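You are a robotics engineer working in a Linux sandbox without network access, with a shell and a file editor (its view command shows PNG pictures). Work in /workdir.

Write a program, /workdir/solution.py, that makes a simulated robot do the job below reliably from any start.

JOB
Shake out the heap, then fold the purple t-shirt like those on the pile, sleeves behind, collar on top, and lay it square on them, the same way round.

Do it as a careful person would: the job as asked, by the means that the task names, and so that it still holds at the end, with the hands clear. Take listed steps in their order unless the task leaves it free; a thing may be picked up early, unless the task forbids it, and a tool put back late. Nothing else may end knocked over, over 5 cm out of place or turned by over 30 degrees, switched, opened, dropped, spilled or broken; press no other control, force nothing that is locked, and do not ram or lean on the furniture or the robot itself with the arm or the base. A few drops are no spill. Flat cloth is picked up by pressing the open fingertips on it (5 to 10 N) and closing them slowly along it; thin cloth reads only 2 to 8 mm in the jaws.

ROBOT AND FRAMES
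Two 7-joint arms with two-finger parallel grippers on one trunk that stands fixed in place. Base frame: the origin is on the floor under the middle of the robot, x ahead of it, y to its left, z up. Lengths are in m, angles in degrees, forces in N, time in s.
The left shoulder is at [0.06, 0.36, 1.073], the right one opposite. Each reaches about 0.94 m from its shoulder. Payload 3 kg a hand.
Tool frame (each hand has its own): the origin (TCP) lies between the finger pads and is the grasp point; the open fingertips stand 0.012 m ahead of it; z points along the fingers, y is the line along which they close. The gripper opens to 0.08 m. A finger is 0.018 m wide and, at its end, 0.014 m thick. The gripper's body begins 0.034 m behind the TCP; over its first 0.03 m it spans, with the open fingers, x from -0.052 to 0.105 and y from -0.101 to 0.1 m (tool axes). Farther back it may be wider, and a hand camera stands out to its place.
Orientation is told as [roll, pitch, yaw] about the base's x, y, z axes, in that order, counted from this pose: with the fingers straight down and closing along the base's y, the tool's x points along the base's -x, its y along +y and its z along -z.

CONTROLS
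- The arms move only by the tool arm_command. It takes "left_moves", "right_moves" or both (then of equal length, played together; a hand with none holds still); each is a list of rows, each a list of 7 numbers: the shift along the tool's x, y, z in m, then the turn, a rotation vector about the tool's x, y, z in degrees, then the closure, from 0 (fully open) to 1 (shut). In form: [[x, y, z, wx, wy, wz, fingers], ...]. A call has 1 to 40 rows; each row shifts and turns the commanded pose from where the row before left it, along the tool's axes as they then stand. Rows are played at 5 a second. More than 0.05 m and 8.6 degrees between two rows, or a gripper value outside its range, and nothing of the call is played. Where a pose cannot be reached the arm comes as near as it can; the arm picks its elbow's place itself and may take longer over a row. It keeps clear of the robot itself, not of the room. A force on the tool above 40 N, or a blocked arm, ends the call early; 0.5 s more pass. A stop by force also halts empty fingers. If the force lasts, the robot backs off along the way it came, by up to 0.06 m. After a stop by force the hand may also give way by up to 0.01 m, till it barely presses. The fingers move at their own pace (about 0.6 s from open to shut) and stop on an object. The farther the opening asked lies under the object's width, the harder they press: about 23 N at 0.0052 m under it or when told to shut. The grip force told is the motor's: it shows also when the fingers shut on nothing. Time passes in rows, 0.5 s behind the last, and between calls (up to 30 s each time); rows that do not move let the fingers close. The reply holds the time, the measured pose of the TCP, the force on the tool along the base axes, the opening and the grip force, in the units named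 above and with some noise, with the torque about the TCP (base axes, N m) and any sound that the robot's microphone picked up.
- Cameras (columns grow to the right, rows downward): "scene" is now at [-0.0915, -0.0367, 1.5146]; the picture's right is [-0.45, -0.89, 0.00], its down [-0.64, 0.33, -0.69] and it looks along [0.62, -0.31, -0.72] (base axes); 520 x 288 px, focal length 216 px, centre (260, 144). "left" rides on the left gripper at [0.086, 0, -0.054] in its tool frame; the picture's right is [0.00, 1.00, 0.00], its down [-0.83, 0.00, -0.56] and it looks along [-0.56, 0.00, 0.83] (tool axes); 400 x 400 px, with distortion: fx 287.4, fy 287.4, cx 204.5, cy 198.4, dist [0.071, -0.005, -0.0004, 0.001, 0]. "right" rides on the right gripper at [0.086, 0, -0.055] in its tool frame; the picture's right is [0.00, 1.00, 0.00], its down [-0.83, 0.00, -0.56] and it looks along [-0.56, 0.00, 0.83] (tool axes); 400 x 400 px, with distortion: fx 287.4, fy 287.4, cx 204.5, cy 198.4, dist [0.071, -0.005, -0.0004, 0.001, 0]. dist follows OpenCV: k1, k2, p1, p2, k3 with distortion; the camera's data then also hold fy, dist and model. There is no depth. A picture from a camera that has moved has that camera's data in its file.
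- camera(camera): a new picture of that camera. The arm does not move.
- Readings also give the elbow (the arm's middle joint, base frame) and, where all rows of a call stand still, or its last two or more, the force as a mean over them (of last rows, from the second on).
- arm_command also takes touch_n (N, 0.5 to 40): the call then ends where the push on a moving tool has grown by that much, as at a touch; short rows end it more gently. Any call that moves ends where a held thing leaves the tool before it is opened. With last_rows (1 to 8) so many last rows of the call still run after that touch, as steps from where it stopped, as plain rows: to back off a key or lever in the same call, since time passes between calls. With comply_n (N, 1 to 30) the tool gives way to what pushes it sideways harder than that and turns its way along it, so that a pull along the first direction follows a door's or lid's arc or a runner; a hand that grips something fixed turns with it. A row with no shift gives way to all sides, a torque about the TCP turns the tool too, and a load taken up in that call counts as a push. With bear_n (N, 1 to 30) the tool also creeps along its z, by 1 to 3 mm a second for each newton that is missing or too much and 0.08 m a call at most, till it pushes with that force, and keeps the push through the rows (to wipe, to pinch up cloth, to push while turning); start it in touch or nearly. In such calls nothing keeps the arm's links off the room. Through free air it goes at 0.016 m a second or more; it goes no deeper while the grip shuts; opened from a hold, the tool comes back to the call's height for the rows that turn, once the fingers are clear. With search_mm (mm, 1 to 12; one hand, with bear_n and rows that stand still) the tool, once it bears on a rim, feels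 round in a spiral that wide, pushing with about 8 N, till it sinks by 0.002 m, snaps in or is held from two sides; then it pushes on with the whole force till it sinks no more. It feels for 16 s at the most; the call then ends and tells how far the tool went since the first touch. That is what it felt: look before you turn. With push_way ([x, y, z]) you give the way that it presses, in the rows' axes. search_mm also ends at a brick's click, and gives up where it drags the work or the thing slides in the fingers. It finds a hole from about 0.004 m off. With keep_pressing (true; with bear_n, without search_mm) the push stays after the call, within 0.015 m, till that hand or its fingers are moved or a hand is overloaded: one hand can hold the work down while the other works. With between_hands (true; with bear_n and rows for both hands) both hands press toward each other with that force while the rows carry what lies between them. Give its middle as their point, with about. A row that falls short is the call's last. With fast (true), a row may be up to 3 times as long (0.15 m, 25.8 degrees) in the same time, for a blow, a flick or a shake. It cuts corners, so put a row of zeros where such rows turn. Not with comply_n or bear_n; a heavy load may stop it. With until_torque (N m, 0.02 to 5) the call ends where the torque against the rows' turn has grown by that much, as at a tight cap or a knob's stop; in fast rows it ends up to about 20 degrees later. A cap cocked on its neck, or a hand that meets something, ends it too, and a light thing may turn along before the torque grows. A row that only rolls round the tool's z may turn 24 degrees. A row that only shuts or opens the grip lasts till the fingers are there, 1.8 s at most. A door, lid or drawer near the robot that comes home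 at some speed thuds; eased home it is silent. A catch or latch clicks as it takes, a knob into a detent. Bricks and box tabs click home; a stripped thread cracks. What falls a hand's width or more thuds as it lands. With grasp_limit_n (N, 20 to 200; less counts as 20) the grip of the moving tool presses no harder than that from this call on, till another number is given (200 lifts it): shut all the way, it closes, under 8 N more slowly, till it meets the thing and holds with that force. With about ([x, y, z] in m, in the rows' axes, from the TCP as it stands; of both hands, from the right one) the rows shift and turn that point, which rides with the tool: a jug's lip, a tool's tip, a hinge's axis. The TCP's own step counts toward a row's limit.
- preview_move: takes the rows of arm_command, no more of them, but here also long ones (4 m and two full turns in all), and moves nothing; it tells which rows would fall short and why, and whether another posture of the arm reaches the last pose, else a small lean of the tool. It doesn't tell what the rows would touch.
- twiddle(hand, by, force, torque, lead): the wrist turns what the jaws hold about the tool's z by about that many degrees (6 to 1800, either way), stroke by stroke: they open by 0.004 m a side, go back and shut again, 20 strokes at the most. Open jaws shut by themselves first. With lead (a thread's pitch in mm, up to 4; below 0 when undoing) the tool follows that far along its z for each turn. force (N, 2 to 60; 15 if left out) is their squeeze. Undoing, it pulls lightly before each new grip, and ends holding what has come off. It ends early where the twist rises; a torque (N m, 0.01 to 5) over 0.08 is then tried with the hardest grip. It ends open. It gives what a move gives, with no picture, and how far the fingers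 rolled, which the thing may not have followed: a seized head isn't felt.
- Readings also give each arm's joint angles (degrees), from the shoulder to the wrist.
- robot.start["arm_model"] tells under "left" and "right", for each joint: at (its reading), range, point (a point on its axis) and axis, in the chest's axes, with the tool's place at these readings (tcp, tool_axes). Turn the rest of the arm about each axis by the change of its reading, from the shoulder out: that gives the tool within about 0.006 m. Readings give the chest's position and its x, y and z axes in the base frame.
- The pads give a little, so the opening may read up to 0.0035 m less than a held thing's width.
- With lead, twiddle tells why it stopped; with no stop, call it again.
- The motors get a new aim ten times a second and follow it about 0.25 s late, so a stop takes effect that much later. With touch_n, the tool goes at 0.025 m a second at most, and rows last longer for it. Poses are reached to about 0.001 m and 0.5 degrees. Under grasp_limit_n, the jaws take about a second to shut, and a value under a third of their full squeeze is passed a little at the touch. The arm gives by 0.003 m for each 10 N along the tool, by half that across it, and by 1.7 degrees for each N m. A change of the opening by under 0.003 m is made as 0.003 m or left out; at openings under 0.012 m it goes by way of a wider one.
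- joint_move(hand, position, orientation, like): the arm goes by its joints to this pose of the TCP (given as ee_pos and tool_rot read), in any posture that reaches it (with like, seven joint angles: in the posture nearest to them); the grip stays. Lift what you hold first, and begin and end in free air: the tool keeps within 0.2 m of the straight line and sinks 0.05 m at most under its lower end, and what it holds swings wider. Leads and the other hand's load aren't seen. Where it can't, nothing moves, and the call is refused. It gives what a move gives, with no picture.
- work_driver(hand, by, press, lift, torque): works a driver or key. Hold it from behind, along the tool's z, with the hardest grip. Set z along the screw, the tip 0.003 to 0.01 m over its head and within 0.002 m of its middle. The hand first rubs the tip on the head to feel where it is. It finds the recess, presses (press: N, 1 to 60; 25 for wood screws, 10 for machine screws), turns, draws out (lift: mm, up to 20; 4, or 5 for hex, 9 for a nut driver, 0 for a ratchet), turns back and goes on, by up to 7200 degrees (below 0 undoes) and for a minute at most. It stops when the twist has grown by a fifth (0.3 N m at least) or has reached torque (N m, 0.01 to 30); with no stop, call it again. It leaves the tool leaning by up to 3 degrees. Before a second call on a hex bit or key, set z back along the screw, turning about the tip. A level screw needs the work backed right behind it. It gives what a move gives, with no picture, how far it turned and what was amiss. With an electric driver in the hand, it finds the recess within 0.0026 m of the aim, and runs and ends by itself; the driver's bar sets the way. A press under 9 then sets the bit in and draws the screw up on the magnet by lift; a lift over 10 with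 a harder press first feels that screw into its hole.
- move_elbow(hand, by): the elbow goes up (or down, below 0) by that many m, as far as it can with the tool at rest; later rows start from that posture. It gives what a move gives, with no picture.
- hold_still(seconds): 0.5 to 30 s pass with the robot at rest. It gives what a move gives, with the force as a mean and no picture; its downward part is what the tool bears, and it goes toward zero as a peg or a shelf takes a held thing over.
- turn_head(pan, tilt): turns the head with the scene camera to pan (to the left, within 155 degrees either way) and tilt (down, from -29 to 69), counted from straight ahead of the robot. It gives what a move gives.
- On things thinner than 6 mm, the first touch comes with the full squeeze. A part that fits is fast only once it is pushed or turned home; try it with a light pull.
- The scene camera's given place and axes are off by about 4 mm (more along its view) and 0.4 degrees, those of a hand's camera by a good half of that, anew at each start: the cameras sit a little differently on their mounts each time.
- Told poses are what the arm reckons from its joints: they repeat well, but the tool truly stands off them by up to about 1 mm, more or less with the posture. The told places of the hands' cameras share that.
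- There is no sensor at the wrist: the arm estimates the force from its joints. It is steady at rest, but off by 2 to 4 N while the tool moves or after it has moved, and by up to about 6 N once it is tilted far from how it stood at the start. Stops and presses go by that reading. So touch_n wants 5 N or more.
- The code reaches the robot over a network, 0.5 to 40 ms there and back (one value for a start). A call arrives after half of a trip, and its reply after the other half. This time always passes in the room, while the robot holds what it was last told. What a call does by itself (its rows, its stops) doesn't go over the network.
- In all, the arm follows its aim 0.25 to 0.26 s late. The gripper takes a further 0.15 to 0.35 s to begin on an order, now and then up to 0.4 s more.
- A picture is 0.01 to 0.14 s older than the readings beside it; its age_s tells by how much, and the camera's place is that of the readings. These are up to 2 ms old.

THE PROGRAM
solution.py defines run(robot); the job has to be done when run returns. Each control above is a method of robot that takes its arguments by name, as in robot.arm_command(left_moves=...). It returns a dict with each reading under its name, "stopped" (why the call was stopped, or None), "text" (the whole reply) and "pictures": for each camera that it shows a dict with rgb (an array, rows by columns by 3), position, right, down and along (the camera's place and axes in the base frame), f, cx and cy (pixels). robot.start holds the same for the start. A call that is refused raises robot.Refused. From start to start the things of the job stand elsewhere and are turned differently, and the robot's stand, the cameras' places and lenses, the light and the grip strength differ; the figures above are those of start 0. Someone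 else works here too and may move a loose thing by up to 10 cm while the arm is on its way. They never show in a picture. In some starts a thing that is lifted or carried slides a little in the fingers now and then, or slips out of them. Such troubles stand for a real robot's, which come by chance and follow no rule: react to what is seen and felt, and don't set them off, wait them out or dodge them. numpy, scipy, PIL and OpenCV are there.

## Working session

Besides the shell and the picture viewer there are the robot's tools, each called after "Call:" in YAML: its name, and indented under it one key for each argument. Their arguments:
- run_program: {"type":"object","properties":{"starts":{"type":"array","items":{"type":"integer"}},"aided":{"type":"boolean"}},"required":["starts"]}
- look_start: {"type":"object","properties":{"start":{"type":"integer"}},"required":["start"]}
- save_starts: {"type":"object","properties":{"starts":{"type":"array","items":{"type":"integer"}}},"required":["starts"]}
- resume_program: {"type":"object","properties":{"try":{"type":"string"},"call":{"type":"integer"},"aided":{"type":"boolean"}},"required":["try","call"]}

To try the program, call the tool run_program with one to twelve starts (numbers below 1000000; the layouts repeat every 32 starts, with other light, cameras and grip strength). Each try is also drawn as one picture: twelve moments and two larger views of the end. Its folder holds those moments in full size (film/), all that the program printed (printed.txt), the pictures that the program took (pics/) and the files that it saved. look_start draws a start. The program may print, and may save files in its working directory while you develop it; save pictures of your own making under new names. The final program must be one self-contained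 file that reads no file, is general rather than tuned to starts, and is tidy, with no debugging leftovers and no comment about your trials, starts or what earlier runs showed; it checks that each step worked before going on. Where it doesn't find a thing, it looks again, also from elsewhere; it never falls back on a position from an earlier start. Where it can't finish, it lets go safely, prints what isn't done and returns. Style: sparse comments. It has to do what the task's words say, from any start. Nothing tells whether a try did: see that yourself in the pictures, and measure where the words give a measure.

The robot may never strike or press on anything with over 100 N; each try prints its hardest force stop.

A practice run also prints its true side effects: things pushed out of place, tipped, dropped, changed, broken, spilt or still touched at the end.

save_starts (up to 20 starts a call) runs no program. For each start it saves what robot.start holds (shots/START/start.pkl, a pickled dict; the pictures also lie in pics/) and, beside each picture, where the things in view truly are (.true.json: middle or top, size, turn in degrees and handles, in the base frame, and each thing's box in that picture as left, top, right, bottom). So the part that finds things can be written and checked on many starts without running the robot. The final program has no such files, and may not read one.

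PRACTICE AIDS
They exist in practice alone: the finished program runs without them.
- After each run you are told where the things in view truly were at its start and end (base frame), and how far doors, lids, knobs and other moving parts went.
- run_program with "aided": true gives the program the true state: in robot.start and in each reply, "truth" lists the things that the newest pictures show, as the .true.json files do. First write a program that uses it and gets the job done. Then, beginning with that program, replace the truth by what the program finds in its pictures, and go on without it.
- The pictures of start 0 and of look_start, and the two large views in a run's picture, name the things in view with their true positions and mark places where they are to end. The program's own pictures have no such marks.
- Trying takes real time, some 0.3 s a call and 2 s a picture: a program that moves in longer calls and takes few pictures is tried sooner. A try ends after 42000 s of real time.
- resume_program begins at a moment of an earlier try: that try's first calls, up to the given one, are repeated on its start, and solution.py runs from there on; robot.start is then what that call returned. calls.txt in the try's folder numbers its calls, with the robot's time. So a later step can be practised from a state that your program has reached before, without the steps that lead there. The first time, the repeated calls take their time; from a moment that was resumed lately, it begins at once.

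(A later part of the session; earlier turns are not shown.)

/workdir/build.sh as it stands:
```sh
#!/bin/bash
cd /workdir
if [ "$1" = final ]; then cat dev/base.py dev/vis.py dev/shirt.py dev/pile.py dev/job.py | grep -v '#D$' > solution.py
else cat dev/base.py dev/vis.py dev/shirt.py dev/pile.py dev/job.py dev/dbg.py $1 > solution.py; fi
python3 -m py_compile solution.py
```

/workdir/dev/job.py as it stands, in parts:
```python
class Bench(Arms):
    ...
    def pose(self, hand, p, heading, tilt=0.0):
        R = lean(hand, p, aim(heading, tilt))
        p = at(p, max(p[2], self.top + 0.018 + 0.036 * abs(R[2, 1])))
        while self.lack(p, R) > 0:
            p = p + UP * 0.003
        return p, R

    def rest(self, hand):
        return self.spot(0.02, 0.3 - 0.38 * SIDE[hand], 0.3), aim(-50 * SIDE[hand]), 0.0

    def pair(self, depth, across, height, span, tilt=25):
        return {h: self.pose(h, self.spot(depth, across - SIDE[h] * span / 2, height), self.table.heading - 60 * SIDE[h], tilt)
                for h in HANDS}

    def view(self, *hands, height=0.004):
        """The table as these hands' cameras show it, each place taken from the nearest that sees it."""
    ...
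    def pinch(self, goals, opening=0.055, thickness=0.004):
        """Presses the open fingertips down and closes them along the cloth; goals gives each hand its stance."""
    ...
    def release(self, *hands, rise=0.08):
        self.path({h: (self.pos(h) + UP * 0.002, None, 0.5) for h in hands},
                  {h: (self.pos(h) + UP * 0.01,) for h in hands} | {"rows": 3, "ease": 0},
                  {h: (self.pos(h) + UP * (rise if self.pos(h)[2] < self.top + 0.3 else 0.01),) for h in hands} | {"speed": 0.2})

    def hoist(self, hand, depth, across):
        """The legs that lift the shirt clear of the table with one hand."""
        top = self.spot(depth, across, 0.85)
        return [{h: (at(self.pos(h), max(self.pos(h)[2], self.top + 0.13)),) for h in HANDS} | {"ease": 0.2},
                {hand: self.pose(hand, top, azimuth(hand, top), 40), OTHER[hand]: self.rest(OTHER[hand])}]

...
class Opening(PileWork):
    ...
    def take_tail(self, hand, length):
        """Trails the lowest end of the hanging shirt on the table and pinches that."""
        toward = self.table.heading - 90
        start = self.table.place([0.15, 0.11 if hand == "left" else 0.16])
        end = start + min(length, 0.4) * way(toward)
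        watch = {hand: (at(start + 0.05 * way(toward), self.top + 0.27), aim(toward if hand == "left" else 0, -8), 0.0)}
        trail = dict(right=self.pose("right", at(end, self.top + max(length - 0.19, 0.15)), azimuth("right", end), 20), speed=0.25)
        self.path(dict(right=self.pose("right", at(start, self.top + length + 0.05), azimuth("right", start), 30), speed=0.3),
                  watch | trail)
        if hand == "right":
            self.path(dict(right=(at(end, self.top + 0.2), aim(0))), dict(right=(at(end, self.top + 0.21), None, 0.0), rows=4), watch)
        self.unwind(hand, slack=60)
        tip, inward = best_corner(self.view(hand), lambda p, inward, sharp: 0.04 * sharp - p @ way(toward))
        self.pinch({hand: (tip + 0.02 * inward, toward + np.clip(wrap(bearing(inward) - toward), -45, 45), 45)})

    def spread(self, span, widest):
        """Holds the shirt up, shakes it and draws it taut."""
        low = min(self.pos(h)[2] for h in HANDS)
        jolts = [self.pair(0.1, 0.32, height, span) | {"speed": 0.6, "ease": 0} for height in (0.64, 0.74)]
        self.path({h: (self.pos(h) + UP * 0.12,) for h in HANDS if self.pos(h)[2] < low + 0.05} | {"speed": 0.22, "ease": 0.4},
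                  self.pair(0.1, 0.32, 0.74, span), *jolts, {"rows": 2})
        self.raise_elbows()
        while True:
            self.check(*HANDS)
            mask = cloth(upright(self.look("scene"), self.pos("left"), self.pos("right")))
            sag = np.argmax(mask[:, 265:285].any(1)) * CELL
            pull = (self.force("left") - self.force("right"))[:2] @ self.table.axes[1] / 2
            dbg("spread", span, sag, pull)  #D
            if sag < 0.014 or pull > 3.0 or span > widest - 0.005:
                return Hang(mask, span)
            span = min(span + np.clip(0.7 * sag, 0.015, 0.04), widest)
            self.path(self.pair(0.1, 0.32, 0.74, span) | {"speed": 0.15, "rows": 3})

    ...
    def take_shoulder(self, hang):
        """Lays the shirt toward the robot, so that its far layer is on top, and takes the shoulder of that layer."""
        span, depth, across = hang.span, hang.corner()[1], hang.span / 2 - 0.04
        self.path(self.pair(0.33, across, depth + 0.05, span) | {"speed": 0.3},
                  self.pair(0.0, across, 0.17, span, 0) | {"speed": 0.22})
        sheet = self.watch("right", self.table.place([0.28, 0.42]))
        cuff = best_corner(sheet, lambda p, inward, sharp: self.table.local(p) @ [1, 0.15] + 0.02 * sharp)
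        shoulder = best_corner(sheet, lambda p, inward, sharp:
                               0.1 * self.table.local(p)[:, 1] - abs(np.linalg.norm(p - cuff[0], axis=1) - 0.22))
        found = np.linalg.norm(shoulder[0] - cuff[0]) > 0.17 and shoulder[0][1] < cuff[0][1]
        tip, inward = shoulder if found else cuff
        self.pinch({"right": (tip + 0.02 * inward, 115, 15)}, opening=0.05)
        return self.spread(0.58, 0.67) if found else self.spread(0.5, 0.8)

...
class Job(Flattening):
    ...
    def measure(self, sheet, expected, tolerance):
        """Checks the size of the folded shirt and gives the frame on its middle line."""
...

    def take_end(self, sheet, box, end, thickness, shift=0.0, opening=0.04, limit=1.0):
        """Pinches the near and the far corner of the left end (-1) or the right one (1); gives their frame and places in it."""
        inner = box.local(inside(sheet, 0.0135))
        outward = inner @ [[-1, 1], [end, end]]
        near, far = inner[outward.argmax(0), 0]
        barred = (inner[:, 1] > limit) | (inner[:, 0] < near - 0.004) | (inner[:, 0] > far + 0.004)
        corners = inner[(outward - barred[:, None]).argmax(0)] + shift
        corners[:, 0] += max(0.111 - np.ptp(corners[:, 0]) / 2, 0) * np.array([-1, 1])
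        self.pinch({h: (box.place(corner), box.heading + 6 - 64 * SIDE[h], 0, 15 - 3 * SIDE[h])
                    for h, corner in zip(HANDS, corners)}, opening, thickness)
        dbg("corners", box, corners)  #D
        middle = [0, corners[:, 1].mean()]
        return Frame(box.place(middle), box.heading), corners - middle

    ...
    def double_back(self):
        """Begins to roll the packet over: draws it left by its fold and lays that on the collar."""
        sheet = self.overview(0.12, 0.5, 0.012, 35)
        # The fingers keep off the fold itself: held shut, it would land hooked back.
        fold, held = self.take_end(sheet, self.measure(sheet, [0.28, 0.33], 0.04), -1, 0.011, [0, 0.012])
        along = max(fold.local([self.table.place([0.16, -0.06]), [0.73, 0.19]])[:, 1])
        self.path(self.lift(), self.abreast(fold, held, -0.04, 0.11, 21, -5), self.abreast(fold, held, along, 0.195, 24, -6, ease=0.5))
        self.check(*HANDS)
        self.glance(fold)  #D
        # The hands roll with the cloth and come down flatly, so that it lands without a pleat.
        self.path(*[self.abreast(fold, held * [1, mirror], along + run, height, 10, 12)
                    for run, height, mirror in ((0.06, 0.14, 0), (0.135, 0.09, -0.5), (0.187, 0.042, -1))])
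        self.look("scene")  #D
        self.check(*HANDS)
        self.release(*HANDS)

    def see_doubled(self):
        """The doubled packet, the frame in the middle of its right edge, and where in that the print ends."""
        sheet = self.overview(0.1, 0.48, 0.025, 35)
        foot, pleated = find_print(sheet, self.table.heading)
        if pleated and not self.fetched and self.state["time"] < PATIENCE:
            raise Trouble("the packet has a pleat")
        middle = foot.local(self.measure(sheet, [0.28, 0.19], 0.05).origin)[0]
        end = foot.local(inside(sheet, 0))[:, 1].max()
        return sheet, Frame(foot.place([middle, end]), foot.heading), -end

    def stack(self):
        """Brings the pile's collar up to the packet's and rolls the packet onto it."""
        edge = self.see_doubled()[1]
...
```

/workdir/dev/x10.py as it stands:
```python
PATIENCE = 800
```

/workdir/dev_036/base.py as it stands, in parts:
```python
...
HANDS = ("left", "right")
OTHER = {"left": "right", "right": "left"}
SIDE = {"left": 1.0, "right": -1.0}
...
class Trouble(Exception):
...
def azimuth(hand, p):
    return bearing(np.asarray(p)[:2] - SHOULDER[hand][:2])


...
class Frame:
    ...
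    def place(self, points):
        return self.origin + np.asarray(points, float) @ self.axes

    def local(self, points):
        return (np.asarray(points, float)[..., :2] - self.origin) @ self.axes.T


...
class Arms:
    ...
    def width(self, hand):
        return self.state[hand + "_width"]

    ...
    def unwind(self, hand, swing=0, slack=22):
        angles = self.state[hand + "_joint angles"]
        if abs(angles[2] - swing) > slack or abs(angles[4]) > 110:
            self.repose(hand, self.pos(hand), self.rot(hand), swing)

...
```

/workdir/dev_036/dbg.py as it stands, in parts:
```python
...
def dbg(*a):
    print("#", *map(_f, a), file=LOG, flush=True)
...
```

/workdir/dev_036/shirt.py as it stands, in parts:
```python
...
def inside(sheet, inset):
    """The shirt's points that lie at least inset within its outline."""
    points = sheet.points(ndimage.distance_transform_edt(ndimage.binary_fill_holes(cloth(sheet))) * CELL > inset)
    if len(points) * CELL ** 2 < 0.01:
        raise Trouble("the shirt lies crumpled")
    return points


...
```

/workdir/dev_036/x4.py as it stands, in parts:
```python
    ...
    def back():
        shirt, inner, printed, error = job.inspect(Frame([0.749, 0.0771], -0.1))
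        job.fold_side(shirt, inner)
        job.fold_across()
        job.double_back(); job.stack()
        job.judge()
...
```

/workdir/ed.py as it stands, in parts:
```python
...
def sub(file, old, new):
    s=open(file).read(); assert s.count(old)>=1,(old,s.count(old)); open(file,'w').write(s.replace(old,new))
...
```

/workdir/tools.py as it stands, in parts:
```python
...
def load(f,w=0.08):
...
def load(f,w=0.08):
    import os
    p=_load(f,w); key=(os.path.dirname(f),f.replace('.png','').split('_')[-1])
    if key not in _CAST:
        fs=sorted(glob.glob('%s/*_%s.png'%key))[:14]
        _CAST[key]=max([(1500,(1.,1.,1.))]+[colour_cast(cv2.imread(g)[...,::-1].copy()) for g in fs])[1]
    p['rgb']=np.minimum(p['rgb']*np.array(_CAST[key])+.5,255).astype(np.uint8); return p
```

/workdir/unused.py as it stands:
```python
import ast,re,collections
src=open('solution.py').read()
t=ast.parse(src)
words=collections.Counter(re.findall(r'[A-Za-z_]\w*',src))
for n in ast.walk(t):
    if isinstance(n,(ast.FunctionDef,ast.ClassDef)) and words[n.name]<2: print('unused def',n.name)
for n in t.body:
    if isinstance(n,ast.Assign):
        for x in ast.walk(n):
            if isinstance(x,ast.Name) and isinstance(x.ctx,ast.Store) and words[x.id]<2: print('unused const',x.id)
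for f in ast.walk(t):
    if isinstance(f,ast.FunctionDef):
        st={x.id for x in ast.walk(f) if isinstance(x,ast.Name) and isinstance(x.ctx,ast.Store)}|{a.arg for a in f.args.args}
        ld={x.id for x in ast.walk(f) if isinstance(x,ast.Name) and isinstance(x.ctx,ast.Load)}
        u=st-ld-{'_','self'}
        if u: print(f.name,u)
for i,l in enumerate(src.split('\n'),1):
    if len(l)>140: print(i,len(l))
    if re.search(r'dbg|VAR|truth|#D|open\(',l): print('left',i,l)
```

```bash
cd /workdir && cat > e39.py <<'EOF'
from ed import *
sub(J,'''{hand: self.pose(hand, top, azimuth(hand, top), 40), OTHER[hand]: self.rest(OTHER[hand])}]''',
 '''{hand: self.pose(hand, top, azimuth(hand, top), 40), OTHER[hand]: self.rest(OTHER[hand]), "speed": 0.22, "ease": 0.3}]''')
sub(J,'''for h in HANDS} | {"ease": 0.2},
                {hand: self.pose''','''for h in HANDS} | {"speed": 0.22, "ease": 0.2},
                {hand: self.pose''')
sub(J,'''self.pair(0.1, 0.32, 0.74, span), *jolts, {"rows": 2})''','''self.pair(0.1, 0.32, 0.74, span) | {"speed": 0.3, "ease": 0.4}, *jolts, {"rows": 2})''')
sub(J,'''        self.unwind(hand, slack=60)
        return self.view(hand)''','''        self.unwind(hand, slack=22 if alone else 60)
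        return self.view(hand)''')
sub(J,'''self.pair(0.0, across, 0.17, span, 0)''','''self.pair(0.035, across, 0.16, span, 0)''')
sub(J,'''shift=0.0, opening=0.04, limit=1.0):''','''shift, opening=0.04, limit=1.0, thickest=1.0):''')
sub(J,'''        self.pinch({h: (box.place(corner), box.heading + 6 - 64 * SIDE[h], 0, 15 - 3 * SIDE[h])
                    for h, corner in zip(HANDS, corners)}, opening, thickness)
''','''        goals = {h: (box.place(corner), box.heading + 6 - 64 * SIDE[h], 0, 15 - 3 * SIDE[h]) for h, corner in zip(HANDS, corners)}
        self.pinch(goals, opening, thickness)
        for share in (0.72, 0.55):
            if self.width("right") > thickest:
                dbg("TROUBLE thick", self.width("right"))  #D
                self.release("right", rise=0.03)
                self.pinch({"right": goals["right"]}, share * opening, thickness)
''')
sub(J,'''        # The fingers keep off the fold itself: held shut, it would land hooked back.
        fold, held = self.take_end(sheet, self.measure(sheet, [0.28, 0.33], 0.04), -1, 0.011, [0, 0.012])''',
'''        # The far hand takes only the upper layers: with the fold held shut, it would land in a pleat.
        fold, held = self.take_end(sheet, self.measure(sheet, [0.28, 0.33], 0.04), -1, 0.011, [0, 0.012], thickest=0.004)''')
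sub(J,'''        # The hands roll with the cloth and come down flatly, so that it lands without a pleat.
''','')
sub(J,'''        if pleated and not self.fetched and self.state["time"] < PATIENCE:
            raise Trouble("the packet has a pleat")
        middle = foot.local(self.measure(sheet, [0.28, 0.19], 0.05).origin)[0]
        end = foot.local(inside(sheet, 0))[:, 1].max()
''','''        end = foot.local(inside(sheet, 0))[:, 1].max()
        if (pleated or end < 0.022) and not self.fetched and self.state["time"] < PATIENCE:
            raise Trouble("the packet has a pleat")
        middle = foot.local(self.measure(sheet, [0.28, 0.19], 0.05).origin)[0]
''')
EOF
PYTHONPATH=. python3 e39.py && ./build.sh && diff dev_036/job.py dev/job.py; cat smoke.py | head -60; grep -h -A2 "pinch<take_end<double_back" runs/036_start{146,218,226,229}/trace.txt | grep "^    r" | cut -c1-150;  grep -h -A5 "pinch<take_end<double_back" runs/036_start{146,218,226,229}/trace.txt | grep -A2 "grip<" | grep "^    r" | cut -c1-150
```

```text
161,162c161,162
<         return [{h: (at(self.pos(h), max(self.pos(h)[2], self.top + 0.13)),) for h in HANDS} | {"ease": 0.2},
<                 {hand: self.pose(hand, top, azimuth(hand, top), 40), OTHER[hand]: self.rest(OTHER[hand])}]
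---
>         return [{h: (at(self.pos(h), max(self.pos(h)[2], self.top + 0.13)),) for h in HANDS} | {"speed": 0.22, "ease": 0.2},
>                 {hand: self.pose(hand, top, azimuth(hand, top), 40), OTHER[hand]: self.rest(OTHER[hand]), "speed": 0.22, "ease": 0.3}]
353c353
<                   self.pair(0.1, 0.32, 0.74, span), *jolts, {"rows": 2})
---
>                   self.pair(0.1, 0.32, 0.74, span) | {"speed": 0.3, "ease": 0.4}, *jolts, {"rows": 2})
372c372
<         self.unwind(hand, slack=60)
---
>         self.unwind(hand, slack=22 if alone else 60)
398c398
<                   self.pair(0.0, across, 0.17, span, 0) | {"speed": 0.22})
---
>                   self.pair(0.035, across, 0.16, span, 0) | {"speed": 0.22})
535c535
<     def take_end(self, sheet, box, end, thickness, shift=0.0, opening=0.04, limit=1.0):
---
>     def take_end(self, sheet, box, end, thickness, shift, opening=0.04, limit=1.0, thickest=1.0):
543,544c543,549
<         self.pinch({h: (box.place(corner), box.heading + 6 - 64 * SIDE[h], 0, 15 - 3 * SIDE[h])
<                     for h, corner in zip(HANDS, corners)}, opening, thickness)
---
>         goals = {h: (box.place(corner), box.heading + 6 - 64 * SIDE[h], 0, 15 - 3 * SIDE[h]) for h, corner in zip(HANDS, corners)}
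>         self.pinch(goals, opening, thickness)
>         for share in (0.72, 0.55):
>             if self.width("right") > thickest:
>                 dbg("TROUBLE thick", self.width("right"))  #D
>                 self.release("right", rise=0.03)
>                 self.pinch({"right": goals["right"]}, share * opening, thickness)
589,590c594,595
<         # The fingers keep off the fold itself: held shut, it would land hooked back.
<         fold, held = self.take_end(sheet, self.measure(sheet, [0.28, 0.33], 0.04), -1, 0.011, [0, 0.012])
---
>         # The far hand takes only the upper layers: with the fold held shut, it would land in a pleat.
>         fold, held = self.take_end(sheet, self.measure(sheet, [0.28, 0.33], 0.04), -1, 0.011, [0, 0.012], thickest=0.004)
595d599
<         # The hands roll with the cloth and come down flatly, so that it lands without a pleat.
606c610,611
<         if pleated and not self.fetched and self.state["time"] < PATIENCE:
---
>         end = foot.local(inside(sheet, 0))[:, 1].max()
>         if (pleated or end < 0.022) and not self.fetched and self.state["time"] < PATIENCE:
609d613
<         end = foot.local(inside(sheet, 0))[:, 1].max()
import sys,os,glob,json
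os.makedirs('/tmp/smoke',exist_ok=True); os.chdir('/tmp/smoke')
exec(open('/workdir/solution.py').read())
RUN='/workdir/runs/035_start216'; TOPZ=0.741
fs=sorted(glob.glob(RUN+'/pics/*.png'))[3:]
def load(f):
    p=json.load(open(f[:-4]+'.json'))
    for k in ('position','right','down','along','dist'):
        if k in p: p[k]=np.array(p[k],float)
    p['rgb']=cv2.imread(f)[...,::-1].copy(); return p
class Mock:
    class Refused(Exception): pass
    def __init__(s):
        s.t=0; s.i=0; s.p={'left':np.array([0.56,0,1.05]),'right':np.array([0.37,-0.45,1.05])}; s.R={k:DOWN.copy() for k in HANDS}; s.c={k:0. for k in HANDS}; s.start=s.reply(); s.last={}
    def reply(s,**k):
        r={'time':round(s.t,1),'stopped':None,'text':'','pictures':{}}
        for h in HANDS:
            r.update({h+'_ee_pos':s.p[h].tolist(),h+'_tool_rot':Rot.from_matrix(s.R[h]@DOWN).as_euler('xyz',degrees=True).tolist(),h+'_contact_force':[0,0,0],h+'_width':max(0.004,round(0.08*(1-s.c[h]),4)),h+'_grip_force':20,h+'_joint angles':[0,0,0,90,0,60,0],'arm_model':{k:{'range':[[-164,164]]*7} for k in HANDS},h+'_elbow':[0,0,1.4]})
        return r|k
    def turn_head(s,**k): return s.reply()
    move_elbow=turn_head
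    def joint_move(s,hand,position,orientation,like=None):
        s.p[hand]=np.array(position); s.R[hand]=rpy(*orientation); return s.reply()
    def arm_command(s,left_moves=None,right_moves=None,fast=False,touch_n=None,bear_n=None,**k):
        M={h:m for h,m in zip(HANDS,(left_moves,right_moves)) if m}; assert not(fast and bear_n)
        n=len(next(iter(M.values()))); assert n<=40 and all(len(m)==n for m in M.values())
        for i in range(n):
            s.t+=0.2
            for h,m in M.items():
                r=np.array(m[i]); f=3 if fast else 1; assert np.linalg.norm(r[:3])<=0.05*f and np.linalg.norm(r[3:6])<=8.6*f,r
                p=s.p[h]+s.R[h]@r[:3]; R=s.R[h]@Rot.from_rotvec(r[3:6],degrees=True).as_matrix()
                if stretch(h,p,R)>0.712: print('REACH',h)
                if touch_n and p[2]<TOPZ+TIP+.0007: s.p[h]=at(p,TOPZ+TIP+.0007); return s.reply(stopped='touch')
                s.p[h],s.R[h],s.c[h]=p,R,r[6]
        return s.reply()
    def camera(s,camera):
        j=s.i
        while j<len(fs) and 'scene' in fs[j] and camera!='scene': j+=1
        if camera=='left':
            while 'left' not in fs[j]: j+=1
        if j<len(fs) and camera in os.path.basename(fs[j]): s.last[camera]=fs[j]; s.i=j+1
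        print(camera,os.path.basename(s.last[camera]),end='; ')
        return s.reply(pictures={camera:load(s.last[camera])})
m=Mock(); job=Job(m)
_look=Arms.look
def look(self,camera):
    p=_look(self,camera)
    if 'dist' in p:
        y=p['right'];z=-0.5632*p['down']+0.8264*p['along'];x=np.cross(y,z);R=np.column_stack([x,y,z])
        p['fingers']=finger_corners(p['position']-R@[0.086,0,-0.054],R,0.08)
    return p
Arms.look=look
job.survey()
P=[i for i in range(len(fs)-1) if 'left' in fs[i] and 'right' in fs[i+1] and int(fs[i+1].split('/')[-1][:3])==int(fs[i].split('/')[-1][:3])+1]
m.i=P[-4]
for step in (job.fold_across,job.double_back,job.stack,job.judge,job.tidy,job.give_up):
    print('\n',step.__name__); print(job.persist(step,1))
    r [0.7006,-0.1331,0.7628] [0,-18,63] F [-0.5,0.9,-0.5] w 0.0398 0.0 e [0.36,-0.4,1.2] q [-17,56,36,102,-35,23,-29]
    r [0.697,-0.1437,0.7633] [0,-18,62] F [0,-0.3,-1.4] w 0.0406 0.6 e [0.36,-0.41,1.2] q [-18,54,35,104,-36,22,-27]
    r [0.7088,-0.1536,0.7628] [0,-18,61] F [-1.5,2,0.5] w 0.0398 0.0 e [0.36,-0.41,1.2] q [-19,55,35,101,-35,23,-28]
    r [0.7227,-0.0541,0.7722] [0,-18,70] F [-1.1,1.5,1.2] w 0.04 0.1 e [0.37,-0.36,1.17] q [-10,62,38,88,-35,32,-32]
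    r [0.7337,-0.0557,0.7715] [0,-18,72] F [0,1.2,1.9] w 0.0405 0.0 e [0.38,-0.36,1.16] q [-10,64,39,85,-34,34,-36]
    r [0.7109,-0.1033,0.7784] [0,-18,68] F [-2,0.2,-0.2] w 0.0394 0.0 e [0.36,-0.39,1.19] q [-15,56,37,97,-33,28,-33]
    r [0.7088,-0.1206,0.7776] [-0,-18,66] F [-2.9,-0.3,0.7] w 0.0397 0.0 e [0.36,-0.4,1.2] q [-17,56,37,99,-34,27,-32]
    r [0.7123,-0.0774,0.7619] [-0,-18,65] F [0.5,-0.5,0.7] w 0.0396 0.1 e [0.37,-0.37,1.17] q [-12,60,37,94,-38,27,-26]
    r [0.7001,-0.1295,0.7591] [0,-18,63] F [-4.2,1.5,6.9] w 0.0059 10.1 e [0.36,-0.4,1.19] q [-17,56,35,101,-35,23,-29]
    r [0.6963,-0.1409,0.7587] [0,-18,62] F [-5.3,2.1,4.9] w 0.0035 28.2 e [0.36,-0.41,1.2] q [-18,55,35,103,-36,22,-27]
    r [0.7088,-0.1514,0.7587] [0,-18,61] F [-3.9,2.7,5.6] w 0.0066 13.2 e [0.36,-0.41,1.19] q [-18,56,35,101,-35,23,-28]
    r [0.7213,-0.051,0.7674] [0,-18,70] F [-3.4,3,5.8] w 0.0043 30.5 e [0.37,-0.36,1.16] q [-9,62,38,88,-35,31,-32]
    r [0.7112,-0.1013,0.7738] [0,-18,68] F [-4,0.7,5.5] w 0.0043 34.1 e [0.36,-0.39,1.19] q [-14,57,37,97,-33,27,-33]
    r [0.7081,-0.1177,0.774] [0,-18,67] F [-5.9,0.8,5.2] w 0.0084 4.8 e [0.36,-0.4,1.19] q [-16,56,38,99,-34,27,-32]
    r [0.7123,-0.0759,0.7575] [0,-18,65] F [-1.2,1.4,6.3] w 0.0028 16.1 e [0.37,-0.37,1.17] q [-11,60,37,93,-38,27,-26]
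```

```bash
cd /workdir && python3 smoke.py 2>&1 | cut -c1-200 | tail -16; sed 's/max(0.004,round/max(0.0045,round/' smoke.py > /tmp/smoke2.py && python3 /tmp/smoke2.py 2>&1 | cut -c1-200 | sed -n 3,8p; grep -c "thick" /tmp/smoke/trace.txt; ./build.sh final && python3 unused.py; grep -n "dbg\|snap(\|mark(" solution.py; wc solution.py; awk '{ if (length($0)>140) print FILENAME": "FNR": "length($0) }' solution.py; cp -r dev dev_037; cp solution.py final_037.py
```

```text
 double_back
left 120_left.png; right 121_right.png; scene 114_scene.png; scene 114_scene.png; True

 stack
left 129_left.png; right 130_right.png; right 134_right.png; right 141_right.png; right 146_right.png; right 153_right.png; right 156_right.png; right 160_right.png; right 163_right.png; left 167_left

 judge
right 177_right.png; right 178_right.png; True

 tidy
right 180_right.png; right 185_right.png; right 188_right.png; right 193_right.png; right 196_right.png; right 196_right.png; right 196_right.png; right 196_right.png; right 196_right.png; right 196_r
False

 give_up
True
left 107_left.png; right 108_right.png; scene 109_scene.png; scene 114_scene.png; True

 double_back
left 120_left.png; right 121_right.png; scene 114_scene.png; scene 114_scene.png; True

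 stack
2
merit {'inward'}
 1264  8056 65646 solution.py
```

Call:
run_program:
  starts: [242,243,244,257,259,263]

```text
start 242: the program ran to its end; ended at 390 s after 181 calls; force stops 0; side effects: none; picture: runs/037_start242/film.png
truly, at the start (base frame, m): purple t-shirt middle [0.65, -0.328, 0.787], its own corners (two of the hem, then the upper outer ends) [[0.702, -0.431, 0.745], [0.691, -0.368, 0.745], [0.765, -0.265, 0.754], [0.725, -0.346, 0.745]], the middle of its top edge [0.639, -0.252, 0.767], 13% lying open
truly, at the end (base frame, m): purple t-shirt middle [0.649, -0.711, 0.796], its own corners (two of the hem, then the upper outer ends) [[0.774, -0.713, 0.798], [0.755, -0.744, 0.792], [0.739, -0.652, 0.805], [0.741, -0.643, 0.792]], the middle of its top edge [0.836, -0.728, 0.785], 27% lying open; paperback book middle [0.656, 0.394, 0.736], turned -88.0 degrees; paperback book middle [0.658, 0.391, 0.725], turned -92.0 degrees
truly, parts that move: top C key turns from 0 (shut) to 5 (open) degrees: -0 at the start, -0 to -0 on the way, -0 at the end; high B key turns from 0 (shut) to 5 (open) degrees: -0 at the start, -0 to -0 on the way, -0 at the end; high E key turns from 0 (shut) to 5 (open) degrees: -0 at the start, -0 to -0 on the way, -0 at the end

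start 243: the program ran to its end; ended at 362 s after 168 calls; force stops 0; side effects: none; picture: runs/037_start243/film.png
truly, at the start (base frame, m): purple t-shirt middle [0.679, -0.191, 0.784], its own corners (two of the hem, then the upper outer ends) [[0.818, -0.218, 0.745], [0.68, -0.208, 0.744], [0.755, -0.105, 0.746], [0.756, -0.26, 0.744]], the middle of its top edge [0.539, -0.197, 0.752], 13% lying open
truly, at the end (base frame, m): purple t-shirt middle [0.786, -0.603, 0.796], its own corners (two of the hem, then the upper outer ends) [[0.923, -0.547, 0.794], [0.916, -0.646, 0.791], [0.847, -0.536, 0.805], [0.871, -0.525, 0.799]], the middle of its top edge [0.965, -0.601, 0.784], 27% lying open; paperback book middle [0.572, 0.507, 0.735], turned -79.0 degrees; paperback book middle [0.575, 0.504, 0.724], turned -83.0 degrees
truly, parts that move: high A sharp key turns from 0 (shut) to 5 (open) degrees: -0 at the start, -0 to -0 on the way, -0 at the end; high G sharp key turns from 0 (shut) to 5 (open) degrees: -0 at the start, -0 to -0 on the way, -0 at the end; high D sharp key turns from 0 (shut) to 5 (open) degrees: -0 at the start, -0 to -0 on the way, -0 at the end; top C key turns from 0 (shut) to 5 (open) degrees: -0 at the start, -0 to -0 on the way, -0 at the end; high B key turns from 0 (shut) to 5 (open) degrees: -0 at the start, -0 to -0 on the way, -0 at the end; high G key turns from 0 (shut) to 5 (open) degrees: -0 at the start, -0 to -0 on the way, -0 at the end; high F key turns from 0 (shut) to 5 (open) degrees: -0 at the start, -0 to -0 on the way, -0 at the end; high E key turns from 0 (shut) to 5 (open) degrees: -0 at the start, -0 to -0 on the way, -0 at the end

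start 244: the program ran to its end; ended at 388 s after 181 calls; force stops 1, the hardest at 44 N; side effects: none; picture: runs/037_start244/film.png
truly, at the start (base frame, m): purple t-shirt middle [0.667, -0.216, 0.793], its own corners (two of the hem, then the upper outer ends) [[0.777, -0.251, 0.752], [0.724, -0.214, 0.752], [0.702, -0.09, 0.761], [0.732, -0.175, 0.751]], the middle of its top edge [0.604, -0.171, 0.774], 13% lying open
truly, at the end (base frame, m): purple t-shirt middle [0.768, -0.613, 0.802], its own corners (two of the hem, then the upper outer ends) [[0.888, -0.612, 0.807], [0.858, -0.696, 0.799], [0.862, -0.556, 0.812], [0.881, -0.565, 0.804]], the middle of its top edge [0.956, -0.66, 0.791], 29% lying open; paperback book middle [0.581, 0.502, 0.742], turned -82.0 degrees; paperback book middle [0.584, 0.499, 0.731], turned -86.0 degrees
truly, parts that move: high A sharp key turns from 0 (shut) to 5 (open) degrees: -0 at the start, -0 to -0 on the way, -0 at the end; high G sharp key turns from 0 (shut) to 5 (open) degrees: -0 at the start, -0 to -0 on the way, -0 at the end; high F sharp key turns from 0 (shut) to 5 (open) degrees: -0 at the start, -0 to -0 on the way, -0 at the end; high D sharp key turns from 0 (shut) to 5 (open) degrees: -0 at the start, -0 to -0 on the way, -0 at the end; top C key turns from 0 (shut) to 5 (open) degrees: -0 at the start, -0 to -0 on the way, -0 at the end; high B key turns from 0 (shut) to 5 (open) degrees: -0 at the start, -0 to -0 on the way, -0 at the end; high C sharp key turns from 0 (shut) to 5 (open) degrees: -0 at the start, -0 to -0 on the way, -0 at the end; high A key turns from 0 (shut) to 5 (open) degrees: -0 at the start, -0 to -0 on the way, -0 at the end

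start 257: the program ran to its end; ended at 600 s after 287 calls; force stops 0; side effects: none; picture: runs/037_start257/film.png
truly, at the start (base frame, m): purple t-shirt middle [0.673, -0.25, 0.783], its own corners (two of the hem, then the upper outer ends) [[0.539, -0.204, 0.743], [0.674, -0.232, 0.743], [0.586, -0.325, 0.744], [0.605, -0.17, 0.743]], the middle of its top edge [0.812, -0.262, 0.751], 13% lying open
truly, at the end (base frame, m): purple t-shirt middle [0.692, -0.547, 0.794], its own corners (two of the hem, then the upper outer ends) [[0.804, -0.49, 0.791], [0.819, -0.557, 0.788], [0.773, -0.48, 0.8], [0.785, -0.446, 0.792]], the middle of its top edge [0.879, -0.551, 0.783], 28% lying open; paperback book middle [0.638, 0.462, 0.734], turned -85.0 degrees; paperback book middle [0.64, 0.459, 0.723], turned -89.0 degrees
truly, parts that move: top C key turns from 0 (shut) to 5 (open) degrees: -0 at the start, -0 to -0 on the way, -0 at the end; high B key turns from 0 (shut) to 5 (open) degrees: -0 at the start, -0 to -0 on the way, -0 at the end; high E key turns from 0 (shut) to 5 (open) degrees: -0 at the start, -0 to -0 on the way, -0 at the end; middle F sharp key turns from 0 (shut) to 5 (open) degrees: -0 at the start, -0 to -0 on the way, -0 at the end
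fold: the packet has a pleat

start 259: the program ran to its end; ended at 488 s after 235 calls; force stops 0; side effects: none; picture: runs/037_start259/film.png
truly, at the start (base frame, m): purple t-shirt middle [0.638, -0.305, 0.789], its own corners (two of the hem, then the upper outer ends) [[0.702, -0.402, 0.748], [0.684, -0.34, 0.748], [0.745, -0.229, 0.757], [0.715, -0.314, 0.748]], the middle of its top edge [0.619, -0.231, 0.77], 13% lying open; folded yellow t-shirt middle [0.683, -0.729, 0.776], turned -97.0 degrees
truly, at the end (base frame, m): purple t-shirt middle [0.657, -0.726, 0.801], its own corners (two of the hem, then the upper outer ends) [[0.79, -0.683, 0.794], [0.78, -0.777, 0.793], [0.729, -0.656, 0.815], [0.68, -0.659, 0.796]], the middle of its top edge [0.837, -0.753, 0.788], 27% lying open; paperback book middle [0.658, 0.418, 0.739], turned -89.0 degrees; paperback book middle [0.66, 0.414, 0.728], turned -93.0 degrees
truly, parts that move: high A sharp key turns from 0 (shut) to 5 (open) degrees: -0 at the start, -0 to -0 on the way, -0 at the end; high G sharp key turns from 0 (shut) to 5 (open) degrees: -0 at the start, -0 to -0 on the way, -0 at the end; high F sharp key turns from 0 (shut) to 5 (open) degrees: -0 at the start, -0 to -0 on the way, -0 at the end; high D sharp key turns from 0 (shut) to 5 (open) degrees: -0 at the start, -0 to -0 on the way, -0 at the end; top C key turns from 0 (shut) to 5 (open) degrees: -0 at the start, -0 to -0 on the way, -0 at the end; high B key turns from 0 (shut) to 5 (open) degrees: -0 at the start, -0 to -0 on the way, -0 at the end; high C sharp key turns from 0 (shut) to 5 (open) degrees: -0 at the start, -0 to -0 on the way, -0 at the end; high A key turns from 0 (shut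) to 5 (open) degrees: -0 at the start, -0 to -0 on the way, -0 at the end

start 263: the program ran to its end; ended at 428 s after 200 calls; force stops 0; side effects: none; picture: runs/037_start263/film.png
truly, at the start (base frame, m): purple t-shirt middle [0.656, -0.231, 0.791], its own corners (two of the hem, then the upper outer ends) [[0.641, -0.346, 0.75], [0.668, -0.287, 0.749], [0.787, -0.244, 0.759], [0.708, -0.288, 0.749]], the middle of its top edge [0.689, -0.162, 0.771], 13% lying open
truly, at the end (base frame, m): purple t-shirt middle [0.771, -0.662, 0.798], its own corners (two of the hem, then the upper outer ends) [[0.901, -0.518, 0.761], [0.912, -0.709, 0.798], [0.838, -0.588, 0.801], [0.839, -0.611, 0.792]], the middle of its top edge [0.946, -0.677, 0.789], 29% lying open; paperback book middle [0.584, 0.481, 0.74], turned -81.0 degrees; paperback book middle [0.586, 0.478, 0.729], turned -85.0 degrees
truly, parts that move: high G sharp key turns from 0 (shut) to 5 (open) degrees: -0 at the start, -0 to -0 on the way, -0 at the end; high A sharp key turns from 0 (shut) to 5 (open) degrees: -0 at the start, -0 to -0 on the way, -0 at the end; high F sharp key turns from 0 (shut) to 5 (open) degrees: -0 at the start, -0 to -0 on the way, -0 at the end; top C key turns from 0 (shut) to 5 (open) degrees: -0 at the start, -0 to -0 on the way, -0 at the end; high B key turns from 0 (shut) to 5 (open) degrees: -0 at the start, -0 to -0 on the way, -0 at the end
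```

```bash
cd /workdir; cat fin.py res2.py st2.py; for s in 242 243 244 257 259 263; do cat runs/037_start$s/printed.txt; done
```

```text
from tools import *
import os,re
def files(run):
    return sorted(glob.glob(run+'/pics/*.png'),key=lambda f:int(os.path.basename(f).split('_')[0]))[3:]
def num(f): return int(os.path.basename(f).split('_')[0])
def judges(run):
    fs=files(run)
    return [i for i in range(len(fs)-1) if 'right' in fs[i] and 'right' in fs[i+1] and num(fs[i+1])==num(fs[i])+1]
TOP={215:.741,216:.741,217:.740,218:.744,219:.750,220:.737,221:.742,222:.751,223:.748,226:.750,229:.734,234:.741}
if __name__=='__main__':
    for s in TOP:
        run='runs/035_start%d'%s; fs=files(run)
        print(s,[fs[i][-13:] for i in judges(run)])
def both(run,n,z):
    ps=[load(run+'/pics/%03d_left'%n),load(run+'/pics/%03d_right'%(n+1))]
    sheets=[from_above(p,z) for p in ps]; sheet=sheets[0]
    places = sheet.place(np.moveaxis(np.indices(sheet.seen.shape), 0, -1))
    far = [np.linalg.norm(places - p['tcp'], axis=-1) + 9 * ~s.seen for p, s in zip(ps, sheets)]
    sheet.rgb = np.choose(np.argmin(far, 0)[..., None], [s.rgb for s in sheets])
    sheet.seen = (np.min(far, 0) < 9)&(places[...,0]<1.0)
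    return sheet
from fin import *
def crop(pic,F,z,res=0.001):
    U,V=np.meshgrid(np.arange(0.24,-0.24,-res),np.arange(-0.2,0.2,res),indexing='ij')
    P=np.dstack([F.place(np.stack([U,V],-1)),U*0+z]); uv=project(pic,P).astype(np.float32)
    return cv2.remap(pic['rgb'],uv[...,0],uv[...,1],cv2.INTER_CUBIC)
def cont(m): return max(cv2.findContours(m.astype(np.uint8),cv2.RETR_EXTERNAL,cv2.CHAIN_APPROX_NONE)[0],key=len)
def ext(m):
    if not m.any(): return np.zeros(4,int)
    r,c=np.nonzero(m); return np.array([c.min()-200,c.max()-200,240-r.max(),240-r.min()])
def mid(m):
    rows=[np.nonzero(x)[0] for x in m[120:380]]; cols=[np.nonzero(x)[0] for x in m.T[100:300]]
    return np.round([np.median([x[0] for x in rows if len(x)])-200,np.median([x[-1] for x in rows if len(x)])-200,240-np.median([x[-1] for x in cols if len(x)]),240-np.median([x[0] for x in cols if len(x)])])
if __name__=='__main__':
  ims=[]
  for a in sys.argv[1:]:
    run=glob.glob('runs/%s_*start%s'%tuple(a.split('_')))[0]; fs=files(run); top=TOP[int(a.split('_')[1])]
    J=[j for j in judges(run) if 'left' in fs[j-2] and 'right' in fs[j-3] and num(fs[j-2])-num(fs[j-3])<6 and num(fs[j-3])-num(fs[j-4])>1]
    for j in J:
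        pic=load(fs[j-3]); F=find_pile(pic,top+0.036,90)
        if F is None: continue
        im0=crop(pic,F,top+0.029)
        r,g,bl=np.moveaxis(im0.astype(float)+8,-1,0); y=np.log(g/bl); y0=np.percentile(y,85)
        ym=largest(ndimage.binary_opening(ndimage.binary_fill_holes((y>y0-0.3)&(r>0.9*g)&(r<1.5*g)&(np.log(r/g)<0.4*y)&(abs(np.arange(400)-200)<146)),iterations=5))
        im1=crop(load(fs[j]),F,top+0.045); m1=largest(ndimage.binary_fill_holes(purple(im1)))
        print(a,num(fs[j]),'(left right fold collar) pile',ext(ym),'| shirt extreme',ext(m1)-ext(ym),'median',mid(m1)-mid(ym),'| size',np.diff(ext(ym))[::2],np.diff(ext(m1))[::2])
        cv2.drawContours(im1,[cont(ym)],0,(255,0,0),1)
        cv2.putText(im1,a+' %d %s'%(num(fs[j]),'ok' if j==J[-1] else 'REJ'),(3,470),0,0.7,(255,0,0),2)
        ims.append(im1[...,::-1].copy())
    pic=load(fs[-1]); G=find_pile(pic,top+0.045,0,True)
    if G: im2=crop(pic,G,top+0.045); cv2.putText(im2,a+' end',(3,470),0,0.7,(255,0,0),2); ims.append(im2[...,::-1].copy())
  mont(ims,'pics/m.png',6 if len(ims)>6 else 3,0.76 if len(ims)>6 else 1.2)
from res2 import *
# stages before each judge: strip, packet, doubled, doubled with pile, result
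ims=[]
for a in sys.argv[1:]:
    r,s,n=a.split('_'); run='runs/%s_start%s'%(r,s); fs=files(run); top=TOP[int(s)]
    j=[num(f) for f in fs].index(int(n))
    P=[num(fs[i]) for i in range(j) if 'left' in fs[i] and 'right' in fs[i+1] and num(fs[i+1])==num(fs[i])+1][-4:]
    for k,z in zip(P,(.008,.012,.025)):
        sh=both(run,k,top+z); m=cloth(sh); rr,c=np.argwhere(m).mean(0).astype(int); w=190 if z==.008 else 110 if z==.012 else 80
        ims.append(sh.rgb[rr-100:rr+100,c-w:c+w,::-1].copy())
    sh=from_above(load(fs[j]),top+.045); m=cloth(sh); rr,c=np.argwhere(m).mean(0).astype(int); ims.append(sh.rgb[rr-100:rr+100,c-110:c+110,::-1].copy())
    im=np.hstack([np.pad(x,((0,200-len(x)),(0,0),(0,0))) for x in ims[-4:]]); del ims[-4:]; cv2.putText(im,a,(3,15),0,0.5,(0,0,255),1); ims.append(im)
mont(ims,'pics/m.png',2 if len(ims)>4 else 1,1.0 if len(ims)>4 else 1.7)
fold: the packet has a pleat
```

```bash
cd /workdir && sed -i 's/^TOP={/TOP={242:.743,243:.742,244:.750,257:.741,259:.746,263:.747,/' fin.py && python3 res2.py 037_242 037_243 037_244 037_257 037_259 037_263
```

```text
037_242 197 (left right fold collar) pile [-141  144 -180  180] | shirt extreme [  1  -2 -16  13] median [  3.  -2. -13.   6.] | size [285 360] [282 389]
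037_243 178 (left right fold collar) pile [-140  143 -178  182] | shirt extreme [ 3 20 -8  4] median [ 6. 14.  0.  0.] | size [283 360] [300 372]
037_244 181 (left right fold collar) pile [-138  142 -179  180] | shirt extreme [  4  16 -17  14] median [10. 11. -9. 13.] | size [280 359] [292 390]
037_257 296 (left right fold collar) pile [-139  143 -179  185] | shirt extreme [ -8   5 -13   6] median [-2.  2.  0. 10.] | size [282 364] [295 383]
037_259 248 (left right fold collar) pile [-139  143 -179  179] | shirt extreme [ -4   8 -12   0] median [-2.  4. -5. -7.] | size [282 358] [294 370]
037_263 216 (left right fold collar) pile [-140  144 -180  182] | shirt extreme [-28  13 -14   3] median [-22.   6.  -2.  -4.] | size [284 362] [325 379]
```

View /workdir/pics/m.png

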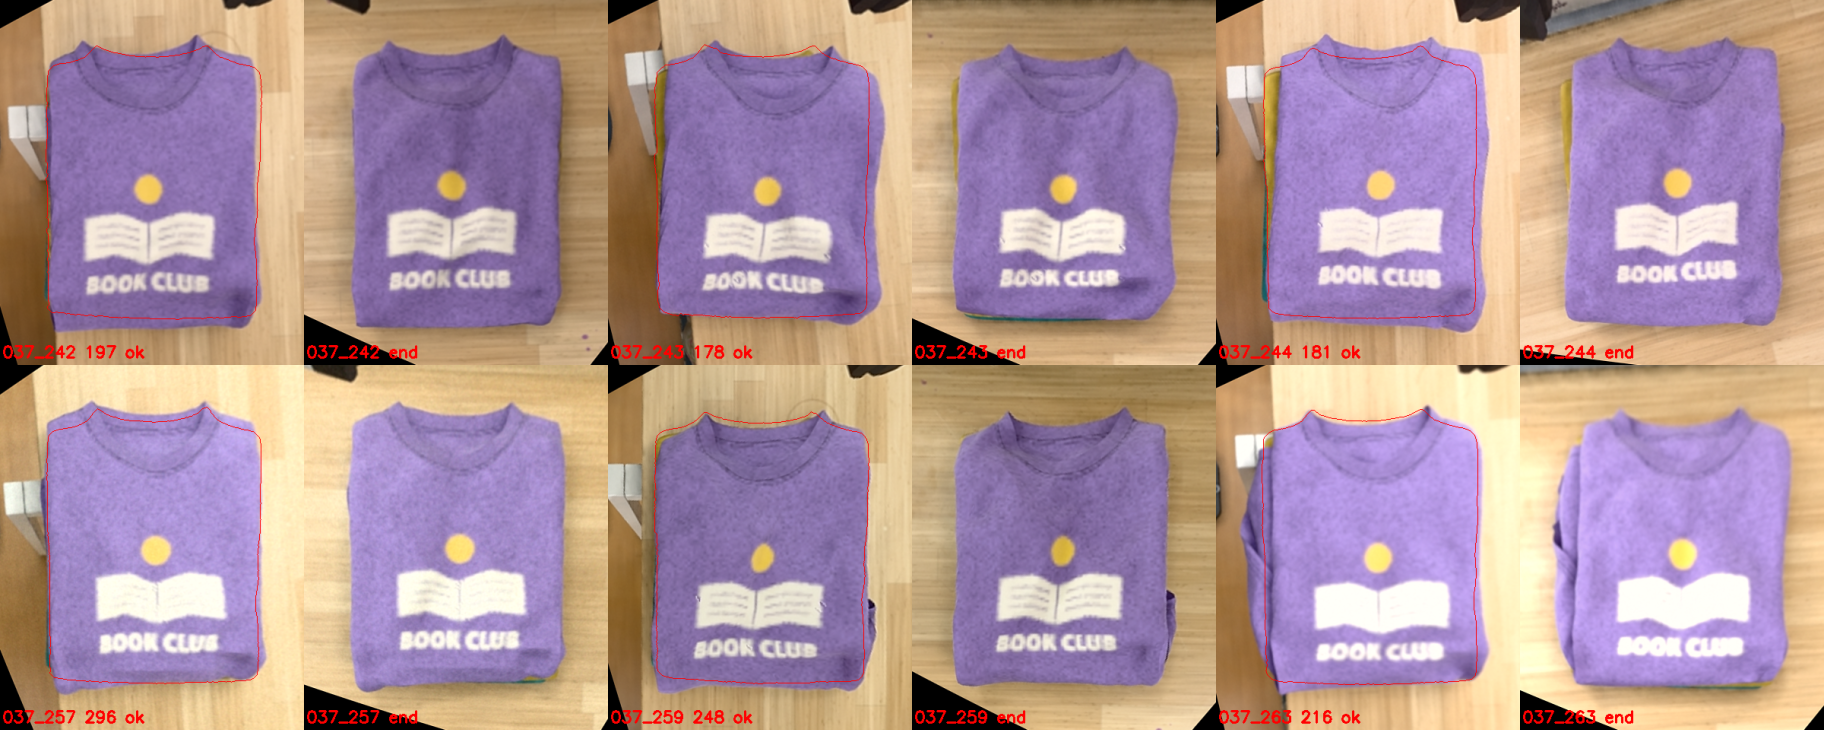

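```bash
cd /workdir && python3 - <<'EOF'
import json,glob
n=0
for f in sorted(glob.glob('shots/*/pics/*.true.json')):
    d=json.load(open(f))
    d=d if isinstance(d,list) else d.get('things',d)
    for x in d:
        if 'shirt' in x['name'] and n<9: print(f,json.dumps(x)[:520]); n+=1
S={}
for f in sorted(glob.glob('shots/*/pics/*.true.json')):
    d=json.load(open(f))
    d=d if isinstance(d,list) else d.get('things',d)
    for x in d:
        if 'folded' in x['name']: S.setdefault(x['name'],set()).add(tuple(x.get('size',())))
print(S)
EOF
python3 res2.py 035_215 035_216 035_217 035_218 035_219 035_220 035_221 035_222 035_223 035_229 035_234
```

```text
shots/0/pics/000_left.true.json {"name": "purple t-shirt", "centre": [0.658, -0.323, 0.787], "corners": [[0.772, -0.241, 0.75], [0.629, -0.199, 0.763], [0.583, -0.422, 0.826], [0.713, -0.462, 0.752]], "top_z": 0.885, "own_corners": [[0.717, -0.422, 0.746], [0.702, -0.36, 0.745], [0.769, -0.252, 0.755], [0.734, -0.335, 0.745]], "lies_open": 0.13, "neck": [0.642, -0.247, 0.767], "box": [-1, 115, 97, 229]}
shots/0/pics/000_right.true.json {"name": "purple t-shirt", "centre": [0.658, -0.323, 0.787], "corners": [[0.772, -0.241, 0.75], [0.629, -0.199, 0.763], [0.583, -0.422, 0.826], [0.713, -0.462, 0.752]], "top_z": 0.885, "own_corners": [[0.717, -0.422, 0.746], [0.702, -0.36, 0.745], [0.769, -0.252, 0.755], [0.734, -0.335, 0.745]], "lies_open": 0.13, "neck": [0.642, -0.247, 0.767], "box": [196, 210, 366, 334]}
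shots/0/pics/000_scene.true.json {"name": "purple t-shirt", "centre": [0.658, -0.323, 0.787], "corners": [[0.772, -0.241, 0.75], [0.629, -0.199, 0.763], [0.583, -0.422, 0.826], [0.713, -0.462, 0.752]], "top_z": 0.885, "own_corners": [[0.717, -0.422, 0.746], [0.702, -0.36, 0.745], [0.769, -0.252, 0.755], [0.734, -0.335, 0.745]], "lies_open": 0.13, "neck": [0.642, -0.247, 0.767], "box": [214, 114, 269, 149]}
shots/1/pics/000_left.true.json {"name": "purple t-shirt", "centre": [0.673, -0.25, 0.784], "corners": [[0.814, -0.255, 0.744], [0.681, -0.131, 0.75], [0.535, -0.205, 0.755], [0.667, -0.363, 0.796]], "top_z": 0.883, "own_corners": [[0.539, -0.204, 0.744], [0.674, -0.232, 0.744], [0.586, -0.325, 0.745], [0.605, -0.171, 0.743]], "lies_open": 0.13, "neck": [0.812, -0.262, 0.751], "box": [-2, 135, 134, 311]}
shots/1/pics/000_left.true.json {"name": "folded yellow t-shirt", "centre": [0.715, -0.555, 0.772], "size": [0.286, 0.372, 0.02], "yaw": -89.0, "tilt": 0, "foot_top_z": [0.762, 0.782]}
shots/1/pics/000_left.true.json {"name": "folded teal t-shirt", "centre": [0.72, -0.561, 0.752], "size": [0.286, 0.372, 0.02], "yaw": -92.0, "tilt": 0, "foot_top_z": [0.739, 0.764]}
shots/1/pics/000_right.true.json {"name": "purple t-shirt", "centre": [0.673, -0.25, 0.784], "corners": [[0.814, -0.255, 0.744], [0.681, -0.131, 0.75], [0.535, -0.205, 0.755], [0.667, -0.363, 0.796]], "top_z": 0.883, "own_corners": [[0.539, -0.204, 0.744], [0.674, -0.232, 0.744], [0.586, -0.325, 0.745], [0.605, -0.171, 0.743]], "lies_open": 0.13, "neck": [0.812, -0.262, 0.751], "box": [255, 118, 411, 284]}
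shots/1/pics/000_right.true.json {"name": "folded yellow t-shirt", "centre": [0.715, -0.555, 0.772], "size": [0.286, 0.372, 0.02], "yaw": -89.0, "tilt": 0, "foot_top_z": [0.762, 0.782], "box": [1, 122, 221, 304]}
shots/1/pics/000_right.true.json {"name": "folded teal t-shirt", "centre": [0.72, -0.561, 0.752], "size": [0.286, 0.372, 0.02], "yaw": -92.0, "tilt": 0, "foot_top_z": [0.739, 0.764], "box": [9, 113, 218, 135]}
{'folded yellow t-shirt': {(0.286, 0.372, 0.02)}, 'folded teal t-shirt': {(0.286, 0.372, 0.02)}}
035_215 212 (left right fold collar) pile [-139  144 -179  182] | shirt extreme [-4 -4 17  8] median [-5. -9. 23. 14.] | size [283 361] [283 352]
035_215 447 (left right fold collar) pile [-139  143 -180  180] | shirt extreme [-2  4 27 10] median [-4. -3. 26. 14.] | size [282 360] [288 343]
035_215 718 (left right fold collar) pile [-141  143 -178  179] | shirt extreme [ 3 -5 16 15] median [ 5. -8. 19. 12.] | size [284 357] [276 356]
035_216 177 (left right fold collar) pile [-140  143 -179  190] | shirt extreme [ 7 13 -7 -4] median [ 9.  5. -8.  0.] | size [283 369] [289 372]
035_217 204 (left right fold collar) pile [-143  143 -179  180] | shirt extreme [-10  -2 -13  10] median [-9. -6. -1.  8.] | size [286 359] [294 382]
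035_218 165 (left right fold collar) pile [-139  143 -178  180] | shirt extreme [  5  35 -16  -1] median [  4.  15. -14. -16.] | size [282 358] [312 373]
035_218 375 (left right fold collar) pile [-139  143 -178  181] | shirt extreme [-5 26 -7  4] median [-2. 23. -1. -3.] | size [282 359] [313 370]
035_219 212 (left right fold collar) pile [-140  143 -178  180] | shirt extreme [-10   6  25   6] median [-8. -1. 30.  8.] | size [283 358] [299 339]
035_219 395 (left right fold collar) pile [-143  143 -178  180] | shirt extreme [10 15 15  9] median [ 8. 12. 18.  5.] | size [286 358] [291 352]
035_220 713 (left right fold collar) pile [-139  142 -177  181] | shirt extreme [ 1 16 -4 -2] median [ 8. 12.  7. -6.] | size [281 358] [296 360]
035_221 194 (left right fold collar) pile [-140  144 -179  181] | shirt extreme [ 12  19 -10   8] median [14. 15. -5.  4.] | size [284 360] [291 378]
035_222 208 (left right fold collar) pile [-138  142 -177  180] | shirt extreme [-11  10  -9   7] median [-11.  -5.   3.   4.] | size [280 357] [301 373]
035_223 257 (left right fold collar) pile [-139  143 -179  182] | shirt extreme [ 1 12 -9  7] median [ 6.  0. -8.  0.] | size [282 361] [293 377]
035_229 387 (left right fold collar) pile [-139  144 -179  181] | shirt extreme [-3 23 -3 12] median [13.  8. 16. -2.] | size [283 360] [309 375]
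035_229 569 (left right fold collar) pile [-141  143 -179  181] | shirt extreme [ 0 16  0 -1] median [ 6.  6.  1. -2.] | size [284 360] [300 359]
035_234 194 (left right fold collar) pile [-138  143 -178  180] | shirt extreme [-2  1  3 -5] median [ -2.  -6.   4. -12.] | size [281 358] [284 350]
035_234 428 (left right fold collar) pile [-139  143 -178  179] | shirt extreme [-16  -8  11  11] median [-6. -8. 16. 15.] | size [282 357] [290 357]
```

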